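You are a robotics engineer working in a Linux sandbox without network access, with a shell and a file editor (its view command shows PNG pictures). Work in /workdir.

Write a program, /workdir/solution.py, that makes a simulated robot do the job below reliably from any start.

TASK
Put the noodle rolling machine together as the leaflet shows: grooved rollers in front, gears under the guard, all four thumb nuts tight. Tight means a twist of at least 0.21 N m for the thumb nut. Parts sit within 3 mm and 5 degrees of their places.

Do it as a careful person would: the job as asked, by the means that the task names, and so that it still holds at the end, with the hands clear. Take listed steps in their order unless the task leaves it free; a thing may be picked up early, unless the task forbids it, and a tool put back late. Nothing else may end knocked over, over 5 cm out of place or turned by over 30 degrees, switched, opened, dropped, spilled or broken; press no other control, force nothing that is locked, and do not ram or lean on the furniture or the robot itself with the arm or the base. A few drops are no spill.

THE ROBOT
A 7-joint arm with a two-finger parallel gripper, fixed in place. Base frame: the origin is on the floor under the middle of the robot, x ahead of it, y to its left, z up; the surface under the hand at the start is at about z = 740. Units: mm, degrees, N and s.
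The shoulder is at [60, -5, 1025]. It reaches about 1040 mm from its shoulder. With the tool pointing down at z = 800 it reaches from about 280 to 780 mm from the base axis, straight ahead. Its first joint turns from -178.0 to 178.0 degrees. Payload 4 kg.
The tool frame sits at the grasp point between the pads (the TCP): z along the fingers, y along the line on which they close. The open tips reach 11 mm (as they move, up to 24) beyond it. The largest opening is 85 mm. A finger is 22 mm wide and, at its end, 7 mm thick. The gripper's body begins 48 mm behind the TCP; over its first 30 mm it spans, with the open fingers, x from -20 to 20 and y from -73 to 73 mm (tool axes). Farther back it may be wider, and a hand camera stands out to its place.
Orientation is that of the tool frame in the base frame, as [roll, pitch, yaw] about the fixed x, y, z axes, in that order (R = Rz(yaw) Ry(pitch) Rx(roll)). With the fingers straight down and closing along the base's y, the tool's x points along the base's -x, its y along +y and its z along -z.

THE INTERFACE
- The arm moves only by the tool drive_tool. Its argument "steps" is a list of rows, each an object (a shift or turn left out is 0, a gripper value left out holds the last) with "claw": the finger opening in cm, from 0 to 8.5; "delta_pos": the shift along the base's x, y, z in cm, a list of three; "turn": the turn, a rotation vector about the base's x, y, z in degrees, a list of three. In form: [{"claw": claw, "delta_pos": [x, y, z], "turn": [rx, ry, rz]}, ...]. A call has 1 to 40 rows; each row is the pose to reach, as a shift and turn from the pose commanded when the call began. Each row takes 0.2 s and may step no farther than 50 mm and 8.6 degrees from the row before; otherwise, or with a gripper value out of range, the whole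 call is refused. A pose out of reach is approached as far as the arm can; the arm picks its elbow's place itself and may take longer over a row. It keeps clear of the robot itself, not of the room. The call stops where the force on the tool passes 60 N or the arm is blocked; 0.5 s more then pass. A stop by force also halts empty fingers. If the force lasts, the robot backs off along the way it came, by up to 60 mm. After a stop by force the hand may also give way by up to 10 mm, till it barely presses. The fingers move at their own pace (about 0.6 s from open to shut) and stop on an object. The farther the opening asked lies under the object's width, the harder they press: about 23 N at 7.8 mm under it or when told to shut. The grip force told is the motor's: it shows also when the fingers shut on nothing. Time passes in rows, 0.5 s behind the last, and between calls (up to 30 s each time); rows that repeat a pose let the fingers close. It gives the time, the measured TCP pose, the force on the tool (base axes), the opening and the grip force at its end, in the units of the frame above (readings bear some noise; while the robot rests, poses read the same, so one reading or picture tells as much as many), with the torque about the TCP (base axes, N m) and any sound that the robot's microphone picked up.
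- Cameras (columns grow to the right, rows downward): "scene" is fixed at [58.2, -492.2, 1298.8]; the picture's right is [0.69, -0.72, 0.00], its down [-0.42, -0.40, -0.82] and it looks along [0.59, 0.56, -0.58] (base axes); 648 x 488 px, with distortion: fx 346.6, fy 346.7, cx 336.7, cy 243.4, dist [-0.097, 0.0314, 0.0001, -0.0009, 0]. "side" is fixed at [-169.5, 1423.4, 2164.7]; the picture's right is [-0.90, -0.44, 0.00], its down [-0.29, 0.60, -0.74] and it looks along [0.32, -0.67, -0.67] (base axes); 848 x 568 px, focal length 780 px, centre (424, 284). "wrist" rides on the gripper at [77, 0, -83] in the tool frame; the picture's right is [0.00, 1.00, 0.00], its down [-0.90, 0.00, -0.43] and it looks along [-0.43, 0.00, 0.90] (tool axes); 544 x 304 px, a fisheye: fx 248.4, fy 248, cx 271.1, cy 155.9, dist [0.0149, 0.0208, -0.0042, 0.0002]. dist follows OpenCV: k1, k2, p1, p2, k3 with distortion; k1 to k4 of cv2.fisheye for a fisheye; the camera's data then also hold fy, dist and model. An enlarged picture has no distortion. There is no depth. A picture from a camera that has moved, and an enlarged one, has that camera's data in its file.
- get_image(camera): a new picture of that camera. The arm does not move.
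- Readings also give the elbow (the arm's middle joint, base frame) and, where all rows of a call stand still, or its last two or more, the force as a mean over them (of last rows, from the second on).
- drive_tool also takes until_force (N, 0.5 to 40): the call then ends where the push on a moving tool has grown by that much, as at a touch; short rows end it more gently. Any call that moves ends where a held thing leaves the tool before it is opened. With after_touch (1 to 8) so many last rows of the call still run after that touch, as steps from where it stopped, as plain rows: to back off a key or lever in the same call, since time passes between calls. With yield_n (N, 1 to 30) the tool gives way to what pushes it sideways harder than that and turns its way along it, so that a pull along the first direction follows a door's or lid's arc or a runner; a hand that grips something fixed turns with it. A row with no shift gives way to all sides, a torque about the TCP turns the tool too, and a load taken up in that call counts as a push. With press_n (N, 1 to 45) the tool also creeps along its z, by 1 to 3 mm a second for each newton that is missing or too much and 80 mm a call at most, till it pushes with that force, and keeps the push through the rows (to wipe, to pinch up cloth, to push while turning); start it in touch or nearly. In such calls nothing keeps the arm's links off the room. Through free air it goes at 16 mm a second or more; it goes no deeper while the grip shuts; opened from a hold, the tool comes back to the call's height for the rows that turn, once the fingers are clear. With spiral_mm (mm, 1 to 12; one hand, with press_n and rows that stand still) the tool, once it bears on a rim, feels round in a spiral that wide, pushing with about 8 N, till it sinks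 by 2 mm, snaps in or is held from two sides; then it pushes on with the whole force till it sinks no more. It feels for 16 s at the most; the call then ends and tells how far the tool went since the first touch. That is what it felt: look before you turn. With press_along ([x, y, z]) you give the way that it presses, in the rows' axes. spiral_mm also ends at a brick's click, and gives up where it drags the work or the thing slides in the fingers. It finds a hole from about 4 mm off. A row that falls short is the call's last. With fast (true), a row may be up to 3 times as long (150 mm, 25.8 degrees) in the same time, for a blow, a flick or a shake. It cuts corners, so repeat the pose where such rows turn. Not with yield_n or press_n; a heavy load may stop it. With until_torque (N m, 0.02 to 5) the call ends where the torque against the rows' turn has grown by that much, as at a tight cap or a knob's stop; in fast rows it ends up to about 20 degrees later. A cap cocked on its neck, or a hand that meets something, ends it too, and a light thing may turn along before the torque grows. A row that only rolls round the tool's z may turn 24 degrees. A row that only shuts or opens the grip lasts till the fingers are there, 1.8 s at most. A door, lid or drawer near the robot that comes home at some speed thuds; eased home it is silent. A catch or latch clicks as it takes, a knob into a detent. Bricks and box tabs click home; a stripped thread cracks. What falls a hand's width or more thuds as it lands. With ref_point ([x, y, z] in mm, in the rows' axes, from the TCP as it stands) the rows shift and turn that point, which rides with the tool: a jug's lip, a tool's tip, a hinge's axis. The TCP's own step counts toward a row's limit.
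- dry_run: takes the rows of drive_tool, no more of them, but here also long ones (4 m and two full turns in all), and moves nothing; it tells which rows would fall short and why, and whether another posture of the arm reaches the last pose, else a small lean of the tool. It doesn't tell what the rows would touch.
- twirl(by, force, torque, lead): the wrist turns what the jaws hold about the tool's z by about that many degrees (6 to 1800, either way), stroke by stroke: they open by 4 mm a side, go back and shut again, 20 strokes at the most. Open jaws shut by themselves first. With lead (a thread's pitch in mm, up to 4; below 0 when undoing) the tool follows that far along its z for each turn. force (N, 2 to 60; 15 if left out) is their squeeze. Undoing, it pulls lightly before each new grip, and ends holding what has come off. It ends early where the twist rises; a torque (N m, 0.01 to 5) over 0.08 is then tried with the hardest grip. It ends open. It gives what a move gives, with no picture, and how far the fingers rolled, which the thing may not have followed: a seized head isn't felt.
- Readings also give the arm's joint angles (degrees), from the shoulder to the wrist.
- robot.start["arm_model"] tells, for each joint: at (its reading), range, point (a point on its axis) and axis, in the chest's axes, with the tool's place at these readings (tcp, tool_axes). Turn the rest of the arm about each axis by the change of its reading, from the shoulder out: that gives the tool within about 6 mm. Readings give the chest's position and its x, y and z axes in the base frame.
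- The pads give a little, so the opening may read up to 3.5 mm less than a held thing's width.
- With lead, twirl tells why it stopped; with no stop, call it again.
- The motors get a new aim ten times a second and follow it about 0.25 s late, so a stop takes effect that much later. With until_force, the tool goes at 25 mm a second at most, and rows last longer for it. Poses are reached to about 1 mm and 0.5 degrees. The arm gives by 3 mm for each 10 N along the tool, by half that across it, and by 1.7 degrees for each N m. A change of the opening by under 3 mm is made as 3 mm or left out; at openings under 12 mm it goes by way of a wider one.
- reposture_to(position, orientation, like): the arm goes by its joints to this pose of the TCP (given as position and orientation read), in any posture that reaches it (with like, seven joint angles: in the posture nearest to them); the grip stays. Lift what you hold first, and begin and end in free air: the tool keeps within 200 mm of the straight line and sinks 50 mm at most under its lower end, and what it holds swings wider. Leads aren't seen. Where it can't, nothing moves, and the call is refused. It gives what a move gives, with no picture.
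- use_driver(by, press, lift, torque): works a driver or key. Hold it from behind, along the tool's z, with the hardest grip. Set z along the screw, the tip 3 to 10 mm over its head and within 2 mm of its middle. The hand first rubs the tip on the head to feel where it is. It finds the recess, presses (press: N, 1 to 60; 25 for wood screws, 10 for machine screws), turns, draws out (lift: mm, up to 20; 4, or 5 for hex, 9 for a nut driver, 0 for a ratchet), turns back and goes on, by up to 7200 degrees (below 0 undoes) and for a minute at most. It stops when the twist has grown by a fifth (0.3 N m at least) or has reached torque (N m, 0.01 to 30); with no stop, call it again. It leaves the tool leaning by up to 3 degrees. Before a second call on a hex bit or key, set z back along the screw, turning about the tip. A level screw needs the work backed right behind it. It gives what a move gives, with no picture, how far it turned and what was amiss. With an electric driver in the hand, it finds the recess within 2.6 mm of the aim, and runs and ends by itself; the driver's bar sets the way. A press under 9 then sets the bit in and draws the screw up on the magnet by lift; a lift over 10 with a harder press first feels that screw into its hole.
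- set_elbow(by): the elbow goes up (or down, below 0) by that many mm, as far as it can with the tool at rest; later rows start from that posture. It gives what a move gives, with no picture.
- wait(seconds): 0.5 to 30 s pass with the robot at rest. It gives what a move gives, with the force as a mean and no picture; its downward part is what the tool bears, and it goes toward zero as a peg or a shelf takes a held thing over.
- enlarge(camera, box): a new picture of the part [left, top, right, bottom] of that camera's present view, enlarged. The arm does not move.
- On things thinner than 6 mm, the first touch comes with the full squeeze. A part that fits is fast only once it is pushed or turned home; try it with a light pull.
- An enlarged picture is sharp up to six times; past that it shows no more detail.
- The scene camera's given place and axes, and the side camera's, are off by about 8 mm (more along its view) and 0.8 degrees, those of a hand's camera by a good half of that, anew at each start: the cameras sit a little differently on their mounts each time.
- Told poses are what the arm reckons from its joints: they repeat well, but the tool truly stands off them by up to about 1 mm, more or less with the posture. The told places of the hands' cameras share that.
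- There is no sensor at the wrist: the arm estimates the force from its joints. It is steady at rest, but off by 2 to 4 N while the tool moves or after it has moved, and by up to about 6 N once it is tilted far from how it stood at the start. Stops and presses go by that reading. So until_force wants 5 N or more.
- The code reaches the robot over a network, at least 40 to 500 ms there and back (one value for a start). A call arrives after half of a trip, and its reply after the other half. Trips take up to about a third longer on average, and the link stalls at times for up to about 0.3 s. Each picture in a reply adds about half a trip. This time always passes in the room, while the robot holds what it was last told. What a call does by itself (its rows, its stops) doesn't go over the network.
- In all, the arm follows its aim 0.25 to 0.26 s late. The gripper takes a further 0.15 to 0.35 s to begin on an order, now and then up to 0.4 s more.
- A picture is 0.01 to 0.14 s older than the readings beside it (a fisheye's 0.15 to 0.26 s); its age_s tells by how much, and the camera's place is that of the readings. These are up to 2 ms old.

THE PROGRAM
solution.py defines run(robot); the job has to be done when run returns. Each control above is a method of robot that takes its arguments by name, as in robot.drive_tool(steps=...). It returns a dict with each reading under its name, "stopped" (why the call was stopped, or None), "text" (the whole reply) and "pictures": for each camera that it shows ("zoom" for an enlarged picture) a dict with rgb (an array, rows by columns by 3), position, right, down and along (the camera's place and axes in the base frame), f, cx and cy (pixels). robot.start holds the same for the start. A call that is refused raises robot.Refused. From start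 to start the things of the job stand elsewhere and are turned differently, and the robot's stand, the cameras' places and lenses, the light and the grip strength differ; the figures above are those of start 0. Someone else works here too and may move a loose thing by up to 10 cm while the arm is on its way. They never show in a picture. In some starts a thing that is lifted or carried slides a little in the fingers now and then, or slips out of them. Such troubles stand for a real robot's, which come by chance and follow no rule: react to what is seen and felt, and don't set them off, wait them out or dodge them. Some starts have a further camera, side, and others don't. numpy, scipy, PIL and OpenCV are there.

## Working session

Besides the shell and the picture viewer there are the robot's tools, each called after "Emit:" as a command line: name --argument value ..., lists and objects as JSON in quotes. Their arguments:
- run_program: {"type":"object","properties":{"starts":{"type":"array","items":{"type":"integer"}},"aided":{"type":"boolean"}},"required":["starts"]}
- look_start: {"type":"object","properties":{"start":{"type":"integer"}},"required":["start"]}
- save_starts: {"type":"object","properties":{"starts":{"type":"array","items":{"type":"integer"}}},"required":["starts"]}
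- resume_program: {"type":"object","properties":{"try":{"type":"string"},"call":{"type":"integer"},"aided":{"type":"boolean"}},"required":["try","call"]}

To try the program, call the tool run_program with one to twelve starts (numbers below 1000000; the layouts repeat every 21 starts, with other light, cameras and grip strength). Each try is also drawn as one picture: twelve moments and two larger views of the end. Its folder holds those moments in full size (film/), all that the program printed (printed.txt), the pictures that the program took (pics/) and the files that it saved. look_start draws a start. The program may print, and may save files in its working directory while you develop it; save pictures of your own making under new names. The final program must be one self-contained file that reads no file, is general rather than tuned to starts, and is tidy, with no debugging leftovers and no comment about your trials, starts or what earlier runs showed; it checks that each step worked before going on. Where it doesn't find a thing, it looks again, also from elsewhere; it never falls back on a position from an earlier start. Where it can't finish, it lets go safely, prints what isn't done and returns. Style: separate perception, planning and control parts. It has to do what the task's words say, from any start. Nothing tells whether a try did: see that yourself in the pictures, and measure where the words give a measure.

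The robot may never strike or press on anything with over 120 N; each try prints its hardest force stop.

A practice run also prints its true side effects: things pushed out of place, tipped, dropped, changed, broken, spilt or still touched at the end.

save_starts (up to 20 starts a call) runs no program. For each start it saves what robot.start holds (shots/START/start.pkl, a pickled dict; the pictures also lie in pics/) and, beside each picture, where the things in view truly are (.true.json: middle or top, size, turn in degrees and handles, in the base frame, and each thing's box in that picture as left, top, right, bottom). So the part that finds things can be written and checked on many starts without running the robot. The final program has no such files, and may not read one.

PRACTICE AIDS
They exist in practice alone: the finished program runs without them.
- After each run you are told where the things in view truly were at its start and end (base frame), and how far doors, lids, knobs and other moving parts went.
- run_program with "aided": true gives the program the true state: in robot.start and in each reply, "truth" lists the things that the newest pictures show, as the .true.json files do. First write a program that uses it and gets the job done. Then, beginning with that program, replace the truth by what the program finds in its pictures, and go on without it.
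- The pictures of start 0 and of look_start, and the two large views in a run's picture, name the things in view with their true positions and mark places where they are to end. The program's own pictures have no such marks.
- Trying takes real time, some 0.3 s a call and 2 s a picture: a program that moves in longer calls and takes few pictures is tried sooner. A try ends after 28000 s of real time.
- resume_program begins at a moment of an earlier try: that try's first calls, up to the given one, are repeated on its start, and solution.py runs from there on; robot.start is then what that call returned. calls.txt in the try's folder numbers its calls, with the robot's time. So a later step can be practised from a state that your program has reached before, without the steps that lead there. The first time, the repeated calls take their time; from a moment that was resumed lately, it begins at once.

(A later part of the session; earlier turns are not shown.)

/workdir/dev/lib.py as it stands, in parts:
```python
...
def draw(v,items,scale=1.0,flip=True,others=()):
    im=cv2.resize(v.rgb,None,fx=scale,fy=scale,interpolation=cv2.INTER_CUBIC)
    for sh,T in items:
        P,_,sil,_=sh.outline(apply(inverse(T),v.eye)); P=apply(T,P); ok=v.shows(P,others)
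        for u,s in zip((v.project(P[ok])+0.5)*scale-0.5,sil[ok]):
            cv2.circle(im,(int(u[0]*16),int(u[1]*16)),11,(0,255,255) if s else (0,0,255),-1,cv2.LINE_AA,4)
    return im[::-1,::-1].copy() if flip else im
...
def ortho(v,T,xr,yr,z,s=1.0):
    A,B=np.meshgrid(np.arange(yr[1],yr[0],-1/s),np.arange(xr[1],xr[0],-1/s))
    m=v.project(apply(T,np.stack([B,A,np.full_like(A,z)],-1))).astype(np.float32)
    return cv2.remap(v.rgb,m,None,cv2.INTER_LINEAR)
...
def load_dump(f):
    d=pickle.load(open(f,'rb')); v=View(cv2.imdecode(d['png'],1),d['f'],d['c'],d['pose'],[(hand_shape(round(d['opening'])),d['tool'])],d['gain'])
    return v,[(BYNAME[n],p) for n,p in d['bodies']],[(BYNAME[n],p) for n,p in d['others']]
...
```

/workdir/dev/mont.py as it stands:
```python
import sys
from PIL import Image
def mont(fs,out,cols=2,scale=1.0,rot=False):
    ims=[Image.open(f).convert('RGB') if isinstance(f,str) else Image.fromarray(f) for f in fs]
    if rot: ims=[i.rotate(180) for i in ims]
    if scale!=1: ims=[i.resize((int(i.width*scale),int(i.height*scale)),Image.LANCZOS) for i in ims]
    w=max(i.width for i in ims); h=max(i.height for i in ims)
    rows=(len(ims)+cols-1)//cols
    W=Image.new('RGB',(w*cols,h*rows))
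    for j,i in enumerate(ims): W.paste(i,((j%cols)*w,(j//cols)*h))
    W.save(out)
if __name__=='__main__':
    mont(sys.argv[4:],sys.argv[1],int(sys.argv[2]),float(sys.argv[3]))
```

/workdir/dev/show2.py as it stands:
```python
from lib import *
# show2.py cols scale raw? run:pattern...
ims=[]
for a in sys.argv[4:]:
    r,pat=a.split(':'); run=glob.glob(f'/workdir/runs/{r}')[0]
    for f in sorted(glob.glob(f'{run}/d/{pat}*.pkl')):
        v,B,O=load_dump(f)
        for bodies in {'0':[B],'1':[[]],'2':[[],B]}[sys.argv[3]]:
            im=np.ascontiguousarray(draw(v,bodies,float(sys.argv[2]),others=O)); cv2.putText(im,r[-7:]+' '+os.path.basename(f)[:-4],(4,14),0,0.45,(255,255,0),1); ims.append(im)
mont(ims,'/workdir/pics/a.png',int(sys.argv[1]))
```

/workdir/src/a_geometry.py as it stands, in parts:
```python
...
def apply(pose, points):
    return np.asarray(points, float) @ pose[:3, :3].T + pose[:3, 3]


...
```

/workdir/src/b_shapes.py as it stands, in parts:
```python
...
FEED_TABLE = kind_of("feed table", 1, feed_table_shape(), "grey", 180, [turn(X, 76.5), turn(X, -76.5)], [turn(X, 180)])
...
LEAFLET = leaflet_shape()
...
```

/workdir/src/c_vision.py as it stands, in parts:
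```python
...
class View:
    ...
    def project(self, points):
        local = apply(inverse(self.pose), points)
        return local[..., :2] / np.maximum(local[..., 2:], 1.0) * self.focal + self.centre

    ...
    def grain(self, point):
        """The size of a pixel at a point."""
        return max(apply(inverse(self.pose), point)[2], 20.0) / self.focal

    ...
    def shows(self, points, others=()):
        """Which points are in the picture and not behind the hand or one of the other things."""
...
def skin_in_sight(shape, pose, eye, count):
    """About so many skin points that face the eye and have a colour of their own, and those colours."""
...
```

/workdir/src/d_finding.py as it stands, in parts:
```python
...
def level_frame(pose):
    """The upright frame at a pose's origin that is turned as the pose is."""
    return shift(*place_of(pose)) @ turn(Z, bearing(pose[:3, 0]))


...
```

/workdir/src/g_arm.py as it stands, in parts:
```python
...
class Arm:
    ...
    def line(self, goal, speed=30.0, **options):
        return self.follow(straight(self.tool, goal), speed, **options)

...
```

```bash
cd /workdir; grep -h "found" runs/02[46]_*/log.txt | awk '{print $3,$4,$(NF-2),$(NF-1),$NF}' | sort | awk '{k=$1" "$2" "$4; a[k]=a[k]" "$5} END{for(k in a)print k":"a[k]}' | sort; grep found runs/026_start4/log.txt | grep feed | cut -c1-90
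```

```text
[('bearing block', 750.84]),: 0)]
[('bearing block', 750.86]),: 0)]
[('clamp bar', 745.81]),: 0)]
[('clamp bar', 745.82]),: 0)]
[('drive roller', 756.63]),: 0)]
[('drive roller', 763.41]),: 0)]
[('gear guard', 785.74]),: 0)]
[('gear guard', 785.81]),: 0)] 0)] 0)] 0)]
[('gear guard', 785.82]),: 0)] 0)]
[('gear guard', 785.84]),: 0)]
[('gear guard', 785.86]),: 0)]
[('grooved roller', 763.69]),: 0)]
[('thumb nut', 747.42]),: 0)]
[('thumb nut', 747.64]),: 0)]
[('thumb nut', 754.97]),: 1)]
[('thumb nut', 754.99]),: 1)]
[('thumb nut', 755.01]),: 1)]
[('thumb nut', 755.02]),: 1)]
[('thumb nut', 755.03]),: 1)]
[('thumb nut', 755.04]),: 1)] 1)] 1)]
[('thumb nut', 755.05]),: 1)]
[('thumb nut', 755.06]),: 1)]
[] [370] []: 
[] [491] []: 
[] [496] []: 
[] [536] []: 
[] [570] []: 
[] [582] []: 
[] [587] []: 
[] [591] []: 
[] [595] []: 
[] [610] []: 
[] [632] []: 
[] [653] []: 
[] [665] []: 
[] [682] []: 
bearing block False: 0.95
feed table False: 0.49 0.53 0.57 0.61 0.62 0.73 0.73 0.76 0.78 0.79 0.81 0.87 0.60 0.78 0.78 0.79 0.91 0.62
feed table True: 0.65 0.66 0.73 0.77 0.81 0.81 0.84 0.65 0.68 0.71 0.62 0.62 0.72
found no nothing: moved
hand wheel False: 0.82 0.90 0.88
side frame True: 0.73 0.94 0.95 0.97 0.98 0.99 0.90 0.93
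thumb nut False: 0.89 0.96
thumb nut True: 0.88 0.88 0.88 0.89 0.90 0.93 0.93 0.94 0.94 0.95
way is feed: table table
way is gear: guard
way is hand: wheel
way is the: {seat.name}") {seat.name}") {seat.name}") {seat.name}")
[639]   found feed table [512.62 254.44 771.  ] 0 False 0.78
[653]   found feed table [525.52 267.58 799.08] 0 True 0.81
[668]   found feed table [507.33 242.59 804.11] 2 True 0.72
[684]   found feed table [536.78 244.09 766.58] 1 True 0.68
[700]   found feed table [503.01 259.54 761.46] 0 True 0.73
[730]   found feed table [707.6  554.8  771.16] 0 False 0.73
[745]   found feed table [506.28 256.04 763.86] 0 True 0.77
[762]   found feed table [718.23 423.18 789.72] 0 True 0.66
[783]   found feed table [507.76 255.61 781.09] 0 True 0.81
[799]   found feed table [672.78 380.64 790.58] 0 True 0.84
[831]   found feed table [569.26 509.8  771.12] 0 False 0.53
[841]   found feed table [611.1  434.52 771.14] 2 False 0.62
[851]   found feed table [631.12 427.34 776.74] 2 True 0.62
[901]   found feed table [728.41 565.34 771.16] 0 False 0.49
[911]   found feed table [741.18 487.35 771.16] 0 False 0.57
[921]   found feed table [692.44 445.99 771.18] 0 False 0.61
[935]   found feed table [699.9  454.48 785.48] 2 True 0.62
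[957]   found feed table [776.58 493.83 771.15] 0 False 0.62
```

```bash
cd /workdir; cat src/e_reach.py; cat dev/ed.py; cat dev/t_plan.py
```

```text
# ======================================================================================
# Planning: reach, paths and viewpoints
# ======================================================================================

SHOULDER = np.array([60.0, 0.0, 1025.0])
UPPER_ARM, FOREARM, WRIST_TO_TCP = 420.8, 314.4, 309.5
OUTWARD = frame((0, 0, 0), X, -Y, -Z)


def corner_angle(a, b, opposite):
    return math.acos(max(-1.0, min(1.0, (a * a + b * b - opposite ** 2) / (2 * a * b))))


class Posture:
    """How the arm, elbow up, reaches a tool pose."""

    def __init__(self, tool):
        self.wrist = place_of(tool) - WRIST_TO_TCP * tool[:3, 2]
        offset = self.wrist - SHOULDER
        self.stretch, self.radius = math.hypot(*offset), math.hypot(*offset[:2])
        azimuth, slope = math.atan2(offset[1], offset[0]), math.atan2(self.radius, offset[2])
        upper = slope - corner_angle(UPPER_ARM, self.stretch, FOREARM)
        fore = slope + corner_angle(FOREARM, self.stretch, UPPER_ARM)
        out = np.array([math.cos(azimuth), math.sin(azimuth), 0.0])
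        self.elbow = SHOULDER + UPPER_ARM * (math.sin(upper) * out + math.cos(upper) * Z)
        local = np.array([math.cos(fore) * out - math.sin(fore) * Z, (-out[1], out[0], 0.0),
                          math.sin(fore) * out + math.cos(fore) * Z]) @ tool[:3, :3]
        self.joints = np.degrees([azimuth, upper, 0.0, fore - upper, -math.atan2(local[1, 2], local[0, 2]),
                                  math.acos(min(local[2, 2], 1.0)), math.atan2(local[2, 1], local[2, 0])])

    def wrist_strain(self):
        """0 for an easy pose, 1 where the wrist is nearly straight or swung far round."""
        return max(0.0, (35 - self.joints[5]) / 20, (abs(self.joints[4]) - 70) / 55)

    def strain(self):
        """0 for an easy pose, 1 at the limit of a joint or of the reach."""
        limits = [(self.stretch, 660, 722), (self.radius, 230, 150), (self.stretch, 330, 265),
                  (self.joints[5], 100, 114), (abs(self.joints[6]), 120, 165), (self.joints[1], 14, 4)]
        return max(self.wrist_strain(), *((value - easy) / (limit - easy) for value, easy, limit in limits))

    def links(self):
        """Points on the middle lines of the upper arm and the forearm."""
        return np.vstack([np.linspace(self.elbow, end, 6) for end in (self.wrist, (self.elbow + SHOULDER) / 2)])


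def stance_of(tool, roll=None):
    """A pose as its offset from the shoulder, two leans, and a twist that is unwound as the last joint is."""
    offset = place_of(tool) - SHOULDER
    local = turn(Z, -bearing(offset)) @ tool
    lean = unit(np.cross(local[:3, 2], Z)) * angle_between(-Z, local[:3, 2])
    roll = Posture(tool).joints[6] if roll is None else roll
    spin = roll + wrap(bearing((turn(lean, -1.0) @ local)[:3, 0]) - roll)
    return np.r_[offset, lean[:2], spin]


def pose_of(stance):
    return (shift(*SHOULDER + stance[:3]) @ turn(Z, bearing(stance)) @ turn([*stance[3:5], 0], 1.0)
            @ turn(Z, stance[5]) @ OUTWARD)


def home_pose(tool, lean=0.0):
    """A pose high in free air, in the direction of a given one; the tool may lean outward about the wrist."""
    home = pose_of(np.r_[400 * heading(np.clip(bearing(stance_of(tool)), -45, 45)) + 95 * Z, 0, 0, 0])
    return home @ shift(z=-WRIST_TO_TCP) @ turn(Y, lean) @ shift(z=WRIST_TO_TCP)


def stances_through(corners):
    """Stances on the straight ways between some, about a finger's width apart."""
    legs = [corners[:1]]
    for a, b in zip(corners, corners[1:]):
        turning = np.linalg.norm((b - a)[3:5]) + abs(b[5] + bearing(b) - a[5] - bearing(a))
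        legs.append(np.linspace(a, b, int(np.ceil(max(np.linalg.norm((b - a)[:3]), 3 * turning) / 22)) + 1)[1:])
    return np.vstack(legs)


def routes(first, last):
    """Ways from one stance to another: low and then up, or up, across and down; some pass with the tool upright."""
    def placed(stance, height, radius=np.inf):
        scale = min(1.0, radius / np.hypot(*stance[:2]))
        return np.r_[scale * stance[:2], max(height, stance[2]), stance[3:]]

    back = (first - last)[:2]
    for lift, short, side in itertools.product((0, 30, 70), (130, 200, 280), (0, -45, 45)):
        if np.linalg.norm(back) > short and last[2] > first[2] + lift:
            below = np.r_[last[:2] + short * heading(bearing(back) + side)[:2], first[2] + lift, last[3:]]
            yield [first, placed(first, below[2]), below, placed(below, last[2]), last]
    for lift, radius in itertools.product((-300, -40, 0, 40, 90, 150, 230, 320), (1000, 650, 520, 400)):
        height = max(first[2], last[2]) + lift
        a, b = placed(first, height, radius), placed(last, height, radius)
        middle = (a + b) / 2
        middle[:2] = unit(middle[:2]) * (np.hypot(*a[:2]) + np.hypot(*b[:2])) / 2
        upright = placed(middle, height, 560) * [1, 1, 1, 0, 0, 1]
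        for step, via in itertools.product((30, 1000), ([], [middle], [upright])):
            up, down = (placed(end, min(height, end[2] + step)) for end in (first, last))
            yield [first, up, a, *via, b, down, last]


def open_room(poses, cloud, obstacles, enough):
    """The least room, roughly, that a cloud of points in the tool frame and the arm keep over the poses."""
    points = np.vstack([apply(pose, cloud) for pose in poses])
    links = np.vstack([Posture(pose).links() for pose in poses])
    for shape, there in obstacles:
        enough = shape.nearest(apply(inverse(there), points), enough)
        if shape is not ROBOT_STAND[0]:
            enough = shape.nearest(apply(inverse(there), links), enough + 55) - 55
    return enough


def hand_cloud(opening):
    return np.vstack([hand_shape(round(opening)).sketch, WRIST.sketch])


def way_out(tool, direction, cloud, obstacles, least=0.0):
    """The pose after a straight retreat into free air, or as far as the reach allows."""
    best = tool
    for distance in np.arange(10, 200, 10):
        pose = moved(tool, distance * direction)
        if Posture(pose).stretch > max(724, Posture(tool).stretch):
            break
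        best = pose
        if distance >= least and open_room([pose], cloud, obstacles, 24.0) >= 24.0:
            break
    return best


def plan_path(start, roll, goal, cloud, obstacles, risk):
    """The cheapest route that keeps clear of the obstacles, and if it can, of the wrist's dead point.

    The risk adds to the cost of a route's points.
    """
    ends = [Posture(start), Posture(goal)]
    wanted = min(open_room([pose], cloud, obstacles, 30.0) for pose in (start, goal)) - 2
    longest, steepest = max(722, *(end.stretch + 1 for end in ends)), min(4, ends[0].joints[1] - 1)
    hardest = max(1.15, *(end.wrist_strain() + 0.05 for end in ends))
    ways = [stances_through(corners) for corners in routes(stance_of(start, roll), stance_of(goal))]
    costs = [len(way) + np.abs(np.diff(way[:, :3], axis=0)).sum() / 1000 + risk(SHOULDER + way[:, :3]).sum() for way in ways]
    best = (min(wanted - 3, 8), None)
    for k in np.unique(np.round(costs, 3), return_index=True)[1]:
        poses = [start] + [pose_of(stance) for stance in ways[k][1:-1]] + [goal]
        postures = [Posture(pose) for pose in poses]
        smooth = max(posture.wrist_strain() for posture in postures) < hardest
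        if (all(250 < posture.stretch < longest and posture.joints[1] > steepest for posture in postures)
                and (smooth or best[0] < wanted) and open_room(poses[::5], cloud, obstacles, 30.0) >= best[0]):
            room = min(open_room(poses, cloud, obstacles, 30.0), wanted)
            if room == wanted and smooth:
                return poses
            best = max(best, (room, poses), key=lambda item: item[0])
    return best[1]


def viewpoint(mount, point, distance, side, slant, aim):
    """The tool pose whose camera looks at a point from a side (a bearing), slanted from the vertical.

    The line of sight makes the angle aim with the fingers.
    """
    tool = turn(Z, side) @ turn(Y, slant - aim) @ OUTWARD
    eye = point + distance * (turn(Z, side) @ turn(Y, slant))[:3, 2]
    return moved(tool, eye - apply(tool, place_of(mount)))


def best_viewpoint(mount, point, options, cloud, obstacles):
    """The cheapest reachable and clear one of (cost, distance, side, slant, aim)."""
    tools = [(cost, viewpoint(mount, point, *option)) for cost, *option in options]
    rated = [(cost + Posture(tool).strain(), tool) for cost, tool in tools if Posture(tool).strain() < 0.95]
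    for _, tool in sorted(rated, key=lambda item: item[0]):
        if open_room([tool], cloud, obstacles, 25.0) >= 25.0:
            return tool
    return None
def sub(f,a,b,n=1):
    f='/workdir/'+f; s=open(f).read(); assert a in s,(f,a); open(f,'w').write(s.replace(a,b,n))
def between(f,a,b,new):
    f='/workdir/'+f; s=open(f).read(); i=s.index(a); j=s.index(b,i) if b else len(s); open(f,'w').write(s[:i]+new+s[j:])
from scenes import *
KN={k.name:k for k in PARTS}
def synth(i,sign):
    bases=pickle.load(open('bases.pkl','rb')); ref=scene_of(0); M=level_frame(bases[i]) if isinstance(bases[i],np.ndarray) else level_frame(bases[i][0])
    M[2,3]=754; sc=Scene(M); sc.limits=ref.limits; sc.unseen=[]; sc.leaflet=M@inverse(ref.machine)@ref.leaflet
    for n,T in truth_poses(i):
        if KN[n] in(WHEEL,GUARD,FEED_TABLE):
            if sign: c=apply(T,KN[n].shape.middle); T=shift(*c)@turn(Z,180)@shift(*-c)@T
            sc.parts.append(Thing(KN[n],T))
    return sc
def play(sc,tag,late):
    seats=seats_of_leaflet(); out=f'{tag}: '
    if late:
        sc.parts=[p for p in sc.parts if p.kind in(WHEEL,GUARD,FEED_TABLE)]
        for s in seats[:-3]: s.part=Thing(s.kind,sc.machine@s.pose,True); sc.parts.append(s.part)
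    for seat in seats:
        for k in range(5):
            if seat.part: break
            if not sc.loose(seat.kind): out+=f' [{seat.name} missing]'; break
            t0=time.time(); m=plan_move(sc,seat,seats); dt=time.time()-t0
            if m is None: out+=f' [{seat.name} NONE {dt:.0f}s]'; break
            a,b=m.grasp.on(m.part.pose),m.goal@m.grasp.tool
            la,lb=lean_of(a),lean_of(b)
            if m.seat is None or la>20 or lb>20 or dt>2 or m.opening-m.grasp.width<9: out+=f' [{seat.name}: {m.part.kind.name+"->bench" if m.seat is None else ""} w{m.grasp.width:.0f}+{m.opening-m.grasp.width:.0f} c{m.grasp.cost:.1f} sk{m.grasp.skew:.0f} lean {la:.0f}/{lb:.0f} {dt:.0f}s]'
            m.part.pose=m.goal
            if m.seat: m.part.pose=sc.machine@seat.nominal(sc.machine,m.goal); m.part.fitted=True; seat.part=m.part
    print(out,flush=True)
if __name__=='__main__':
  late='late' in sys.argv
  for i in [int(a) for a in sys.argv[1:] if a!='late']:
    sc=scene_of(i)
    if sc: play(sc,i,late)
    else:
        for sign in(0,1): play(synth(i,sign),f'{i}/{sign}',True)
```

```bash
cd /workdir/dev; cat > t6.py <<'E'
from lib import *
ims=[]
for r,c in [(4,730),(4,762),(4,799),(4,783),(4,831),(4,841),(4,851),(4,901),(4,911),(4,921),(4,957),(15,588),(15,621),(15,642),(15,667)]:
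    fs=sorted(glob.glob(f'/workdir/runs/026_start{r}/d/*_{c}_*.pkl')); best=None
    if not fs: fs=[f for f in sorted(glob.glob(f'/workdir/runs/026_start{r}/d/*_examine.pkl')) if 0<int(f.split('_')[-2])-c<12]
    for f in fs:
        v,B,O=load_dump(f); T=[b for b in B if b[0] is FEED_TABLE.shape]
        if not T: continue
        O=[b for b in B if b is not T[0]]; sh=v.shows(skin_in_sight(*T[0],v.eye,40)[0],O).mean()
        if best is None or sh>best[0]: best=(sh,v,T,O)
    if best:
        sh,v,T,O=best; m=apply(T[0][1],FEED_TABLE.shape.middle); im=draw(v,T,2,False,O); u=v.project(m)*2; rr=int(200/v.grain(m))
        im=cv2.resize(cv2.getRectSubPix(im,(2*rr,2*rr),tuple(map(float,u))),(300,300),interpolation=cv2.INTER_AREA); cv2.putText(im,f'{r}:{c} {sh:.2f}',(4,14),0,0.5,(255,255,0),1); ims.append(im)
mont(ims,'/workdir/pics/a.png',4)
E
python t6.py
```

```text
(no output)
```

View /workdir/pics/a.png

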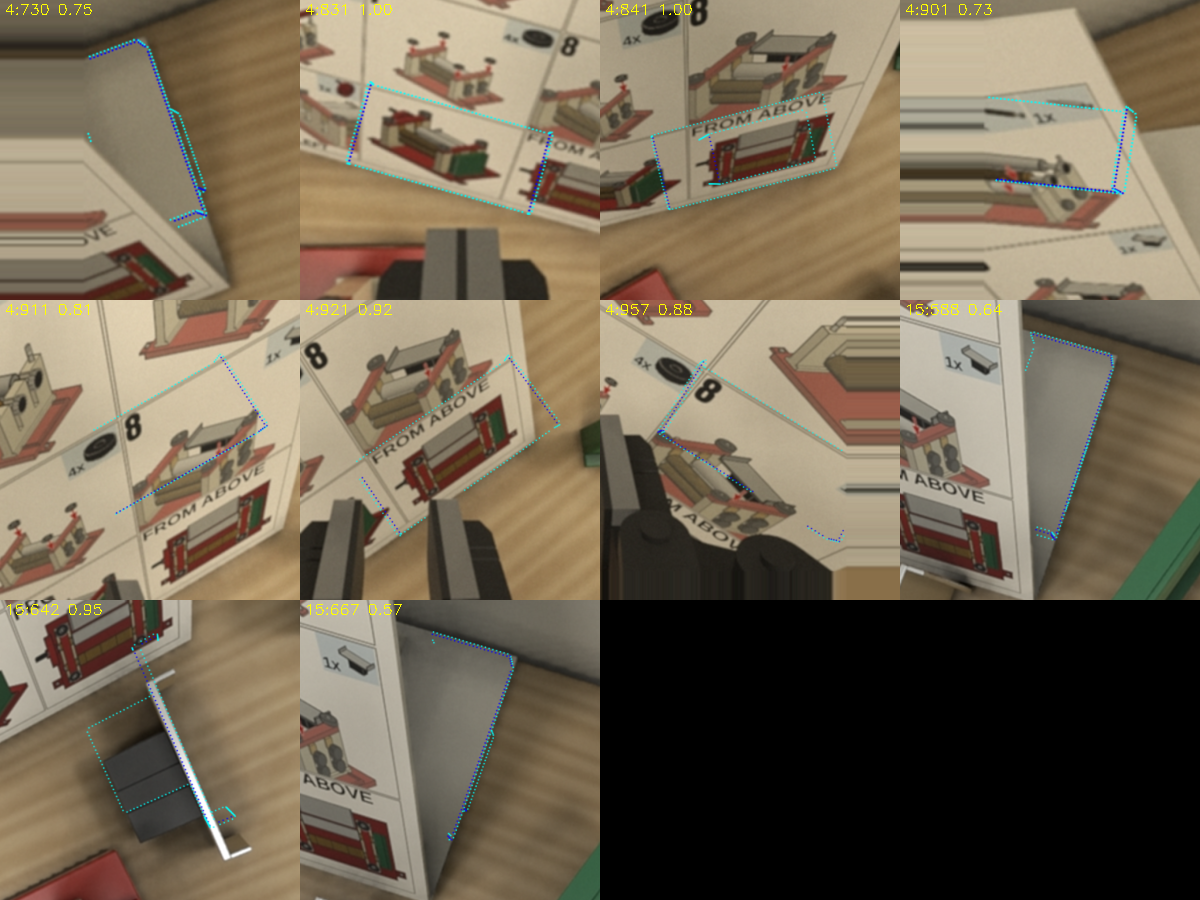

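```bash
cd /workdir/dev; cat > t6.py <<'E'
from scenes import *
ims=[]
for r,c in [(4,730),(15,588),(15,667)]:
    for f in sorted(glob.glob(f'/workdir/runs/026_start{r}/d/*_{c}_*.pkl')):
        v,B,O=load_dump(f); L=[b for b in B if b[0] is LEAFLET][0][1]; T=level_frame(L); T[2,3]=742
        if v.shows(apply(T,np.array([[100,-140,0.],[100,140,0]])),[]).any():
            im=ortho(v,T,(-30,230),(-260,260),0,1.0).copy()
            for x in range(0,230,50): cv2.line(im,(0,230-x),(519,230-x),(0,255,255),1)
            for y in range(-250,251,50): cv2.line(im,(260-y,0),(260-y,259),(0,255,255) if y else (255,0,0),1)
            ims.append(im)
mont(ims[:6],'/workdir/pics/a.png',2)
E
python t6.py
```

```text
(no output)
```

View /workdir/pics/a.png

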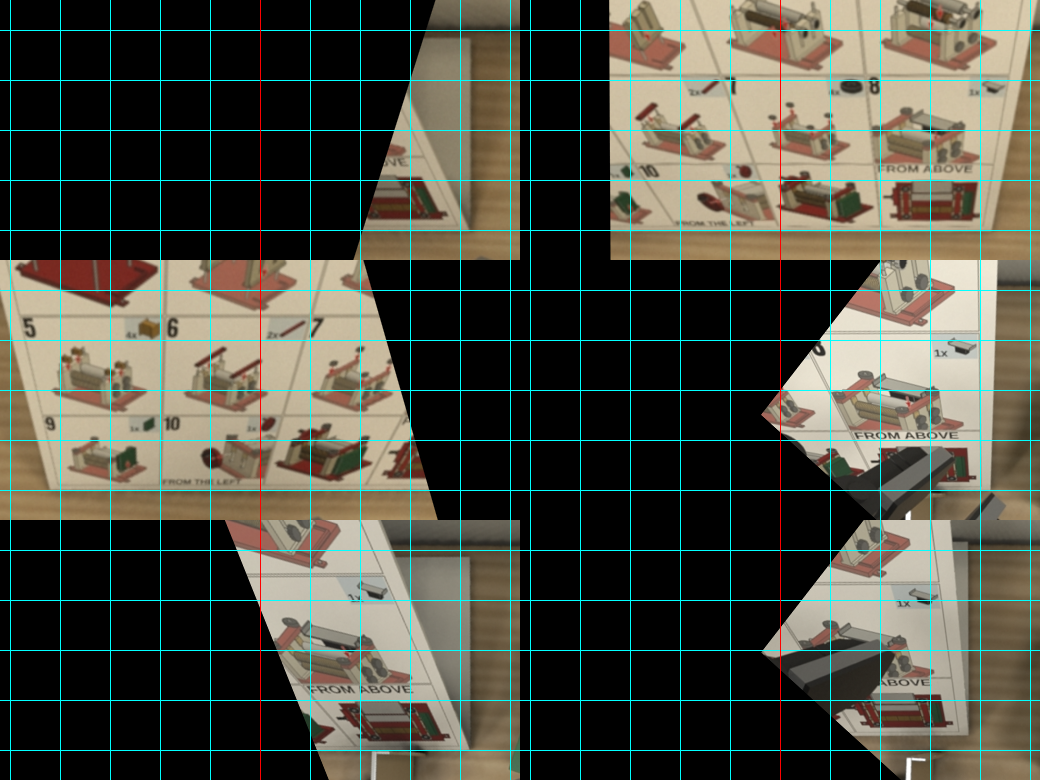

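```bash
cd /workdir/runs; for s in 0 2 13 16; do echo "== $s"; awk '/gear guard <- gear guard.* seat/{p=1} /hand wheel <-/{p=0} p' 026_start$s/log.txt | grep -vE 'at grasp|closed|see ' | cut -c1-130; done; cd ../dev; ls ../runs/026_start13/d | tail -14 | tr '\n' ' '; ls ../runs/026_start2/d | tail -22 | tr '\n' ' '
```

```text
== 0
[595] gear guard <- gear guard [ 566.09 -238.55  785.83] seat w 18.8 32.8 lean 0 skew 0 t 1428.9
[604]   hold 1.04 [-0.53  0.18  0.07  0.1   0.45 -0.39] width 18.9 F [ 0.2 -2.7 -2.9]
[605]   machine [ 0.22  0.09  0.74 -0.04 -0.03 -0.12]
[611]   aimed [-0.3  -0.4   0.59 -0.08  0.03 -0.13]
[614]     push left 0.2 off [ 0.23 -0.09 -0.21] F [ 0.7 -2.7 -2.1] None
[618]     push left -1.8 off [0.15 0.51 1.74] F [ 0.4 -1.9 -2.1] None
[621]   inspect 0.91 [-1.74  0.46  0.01 -0.    0.02 -1.24]
== 2
[547] gear guard <- gear guard [ 614.16 -294.12  786.59] seat w 18.8 32.8 lean 0 skew 0 t 1315.4
[557]   hold 1.05 [ 0.55  0.16 -0.    0.04  0.25  0.31] width 18.9 F [ 0.   1.3 -2.2]
[558]   machine [-0.01  0.2   0.22 -0.08  0.09 -0.24]
[564]   aimed [ 0.23 -0.01 -0.09 -0.12  0.09 -0.1 ]
[567]     push left 3.2 off [ 1.24 -0.35 -3.17] F [-0.5  0.9  3.8] None
[571]     push left 3.1 off [ 1.24 -1.54 -2.94] F [1.4 0.9 3.1] None
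[576]     push left 2.7 off [ 1.94 -0.9  -2.61] F [0.3 1.7 2. ] None
[581]     push left 3.3 off [-1.56 -0.65 -3.22] F [-0.2  2.  -0.4] row 7: force
[582] SETBACK the gear guard doesn't go in
[585]   hold 1.05 [ 0.46  0.07  0.07  0.36 -1.07  0.09] width 18.9 F [-0.9  1.2 -1.9]
[586]   machine [-0.21  0.27  0.3  -0.08  0.12 -0.23]
[593]   aimed [ 0.2   0.83  0.37 -0.27  0.15 -0.11]
[601]     push left 0.6 off [ 0.88 -0.13 -0.6 ] F [-1.4  1.5 -2.4] None
[606]     push left -1.3 off [-0.53  0.75  1.2 ] F [ 1.7  2.1 -1.2] None
[609]   inspect 0.82 [-0.84  0.15  0.06 -0.    0.02 -0.34]
== 13
[536] gear guard <- gear guard [ 543.18 -183.63  785.38] seat w 18.8 32.8 lean 0 skew 0 t 1350.7
[546]   hold 1.06 [ 0.7  -0.48 -0.18 -0.32 -0.12  0.03] width 18.8 F [-1.2 -0.7 -0.5]
[547]   machine [ 0.08  0.25 -0.38 -0.02  0.08  0.2 ]
[552]   aimed [ 0.01 -0.34  0.16 -0.35  0.22 -0.17]
[560]     push left -0.6 off [-0.1  -1.23  0.71] F [ 0.3 -0.2 -0.4] None
[567]     push left -1.3 off [ 0.19 -1.15  1.4 ] F [0.8 0.1 1.9] None
[570]   inspect 0.98 [-2.23  0.39 -0.   -0.01 -0.02 -0.12]
== 16
[619] gear guard <- gear guard [578.64  58.81 786.27] seat w 18.8 32.8 lean 0 skew 0 t 1491.3
[629]   hold 0.99 [-0.19  0.15 -1.22 -0.13  0.55  0.12] width 18.9 F [-0.7 -3.  -2.2]
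[630]   machine [-0.13  0.22  0.31 -0.05 -0.04 -0.12]
[637]   aimed [-0.43 -0.09 -0.45 -0.32  0.17 -0.16]
[645]     push left 0.5 off [ 0.89  0.56 -0.55] F [-0.6 -1.9 -1.1] None
[647]     push left -0.9 off [-0.22 -0.01  0.93] F [ 3.6 -1.4  1.8] row 4: force
[650]   inspect 0.95 [-0.85 -0.51 -0.06  0.   -0.    0.03]
077_511_machine.pkl 078_522_inspect.pkl 079_525_see.pkl 080_532_hold.pkl 081_540_see.pkl 082_546_hold.pkl 083_547_machine.pkl 084_570_inspect.pkl 085_574_see.pkl 086_580_hold.pkl 087_588_see.pkl 088_594_hold.pkl 089_595_machine.pkl 090_614_inspect.pkl 074_515_inspect.pkl 075_519_see.pkl 076_526_hold.pkl 077_533_see.pkl 078_540_hold.pkl 079_541_machine.pkl 080_547_inspect.pkl 081_551_see.pkl 082_557_hold.pkl 083_558_machine.pkl 084_585_hold.pkl 085_586_machine.pkl 086_609_inspect.pkl 087_613_see.pkl 088_620_hold.pkl 089_628_see.pkl 090_634_review.pkl 091_634_review.pkl 092_638_see.pkl 093_644_hold.pkl 094_645_machine.pkl 095_667_inspect.pkl 
```

```bash
cd /workdir/runs; for r in 026_start0 026_start2 026_start13 026_start16 024_start11 023_start12 023_start3 023_start5 023_start9; do echo "== $r"; awk '/feed table <- feed table.* seat/{p=1} /gear guard <-/{p=0} p' $r/log.txt | grep -E 'hold|aimed|push|inspect' | tail -4| cut -c1-110; done; cd ../dev; python show2.py 2 0.9 0 '026_start0:*_595_inspect' '026_start0:*_621_inspect'
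```

```text
== 026_start0
[588]   hold 0.94 [ 0.15  0.39  2.31 -0.31  0.12 -0.04] width 53.1 F [ 1.2 -0.5 -3.4]
[591]   aimed [-0.33  0.04 -0.07  0.14  0.12  0.18]
[592]     push left -2.5 off [ 0.39 -0.61  2.47] F [ 0.3 -1.8 -1.4] None
[595]   inspect 0.76 [ 0.25 -0.4  -0.48 -0.    0.02  3.71]
== 026_start2
[540]   hold 0.94 [-0.11  0.42  1.35  0.43 -0.1   0.34] width 53.2 F [-0.9  1.5 -3.6]
[543]   aimed [ 0.08  0.35 -0.05  0.1  -0.09 -0.14]
[544]     push left -2.8 off [0.39 0.23 2.85] F [-0.4  1.6 -1.9] None
[547]   inspect 0.62 [-0.84 -0.23 -0.25 -0.   -0.01 -0.58]
== 026_start13
[510]   hold 0.91 [ 0.17 -0.43  2.98 -0.59 -1.23 -0.23] width 53.2 F [-0.1  0.3 -1. ]
[518]   aimed [ 0.62 -0.83  0.5   0.37  0.32 -0.26]
[519]     push left -2.5 off [0.46 0.8  2.5 ] F [1.2 0.  0. ] None
[522]   inspect 0.66 [ 0.32 -0.74 -0.5   0.    0.03 -1.41]
== 026_start16
[595]   hold 0.88 [ 0.1   0.03  1.78  0.09 -0.39  0.18] width 52.7 F [ 1.7 -2.9 -1.4]
[601]   aimed [ 0.77  0.34  0.02  0.12 -0.09 -0.18]
[602]     push left -2.3 off [-0.25  0.62  2.28] F [ 0.7  0.1 -3.4] None
[605]   inspect 0.82 [-0.28 -0.19 -0.36 -0.    0.01  0.08]
== 024_start11
[498]   hold 0.98 [ 0.82  0.23 -1.5   0.3   0.01  0.24] width 52.8 F [ 0.3 -1.4 -1.3]
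[504]   aimed [-0.34 -0.18  0.28  0.15 -0.07 -0.05]
[505]     push left 0.1 off [-0.61 -0.37 -0.08] F [ 2.1 -1.3  3.7] None
[508]   inspect 0.57 [-0.83 -0.06 -0.28  0.   -0.03 -0.22]
== 023_start12
== 023_start3
== 023_start5
== 023_start9
```

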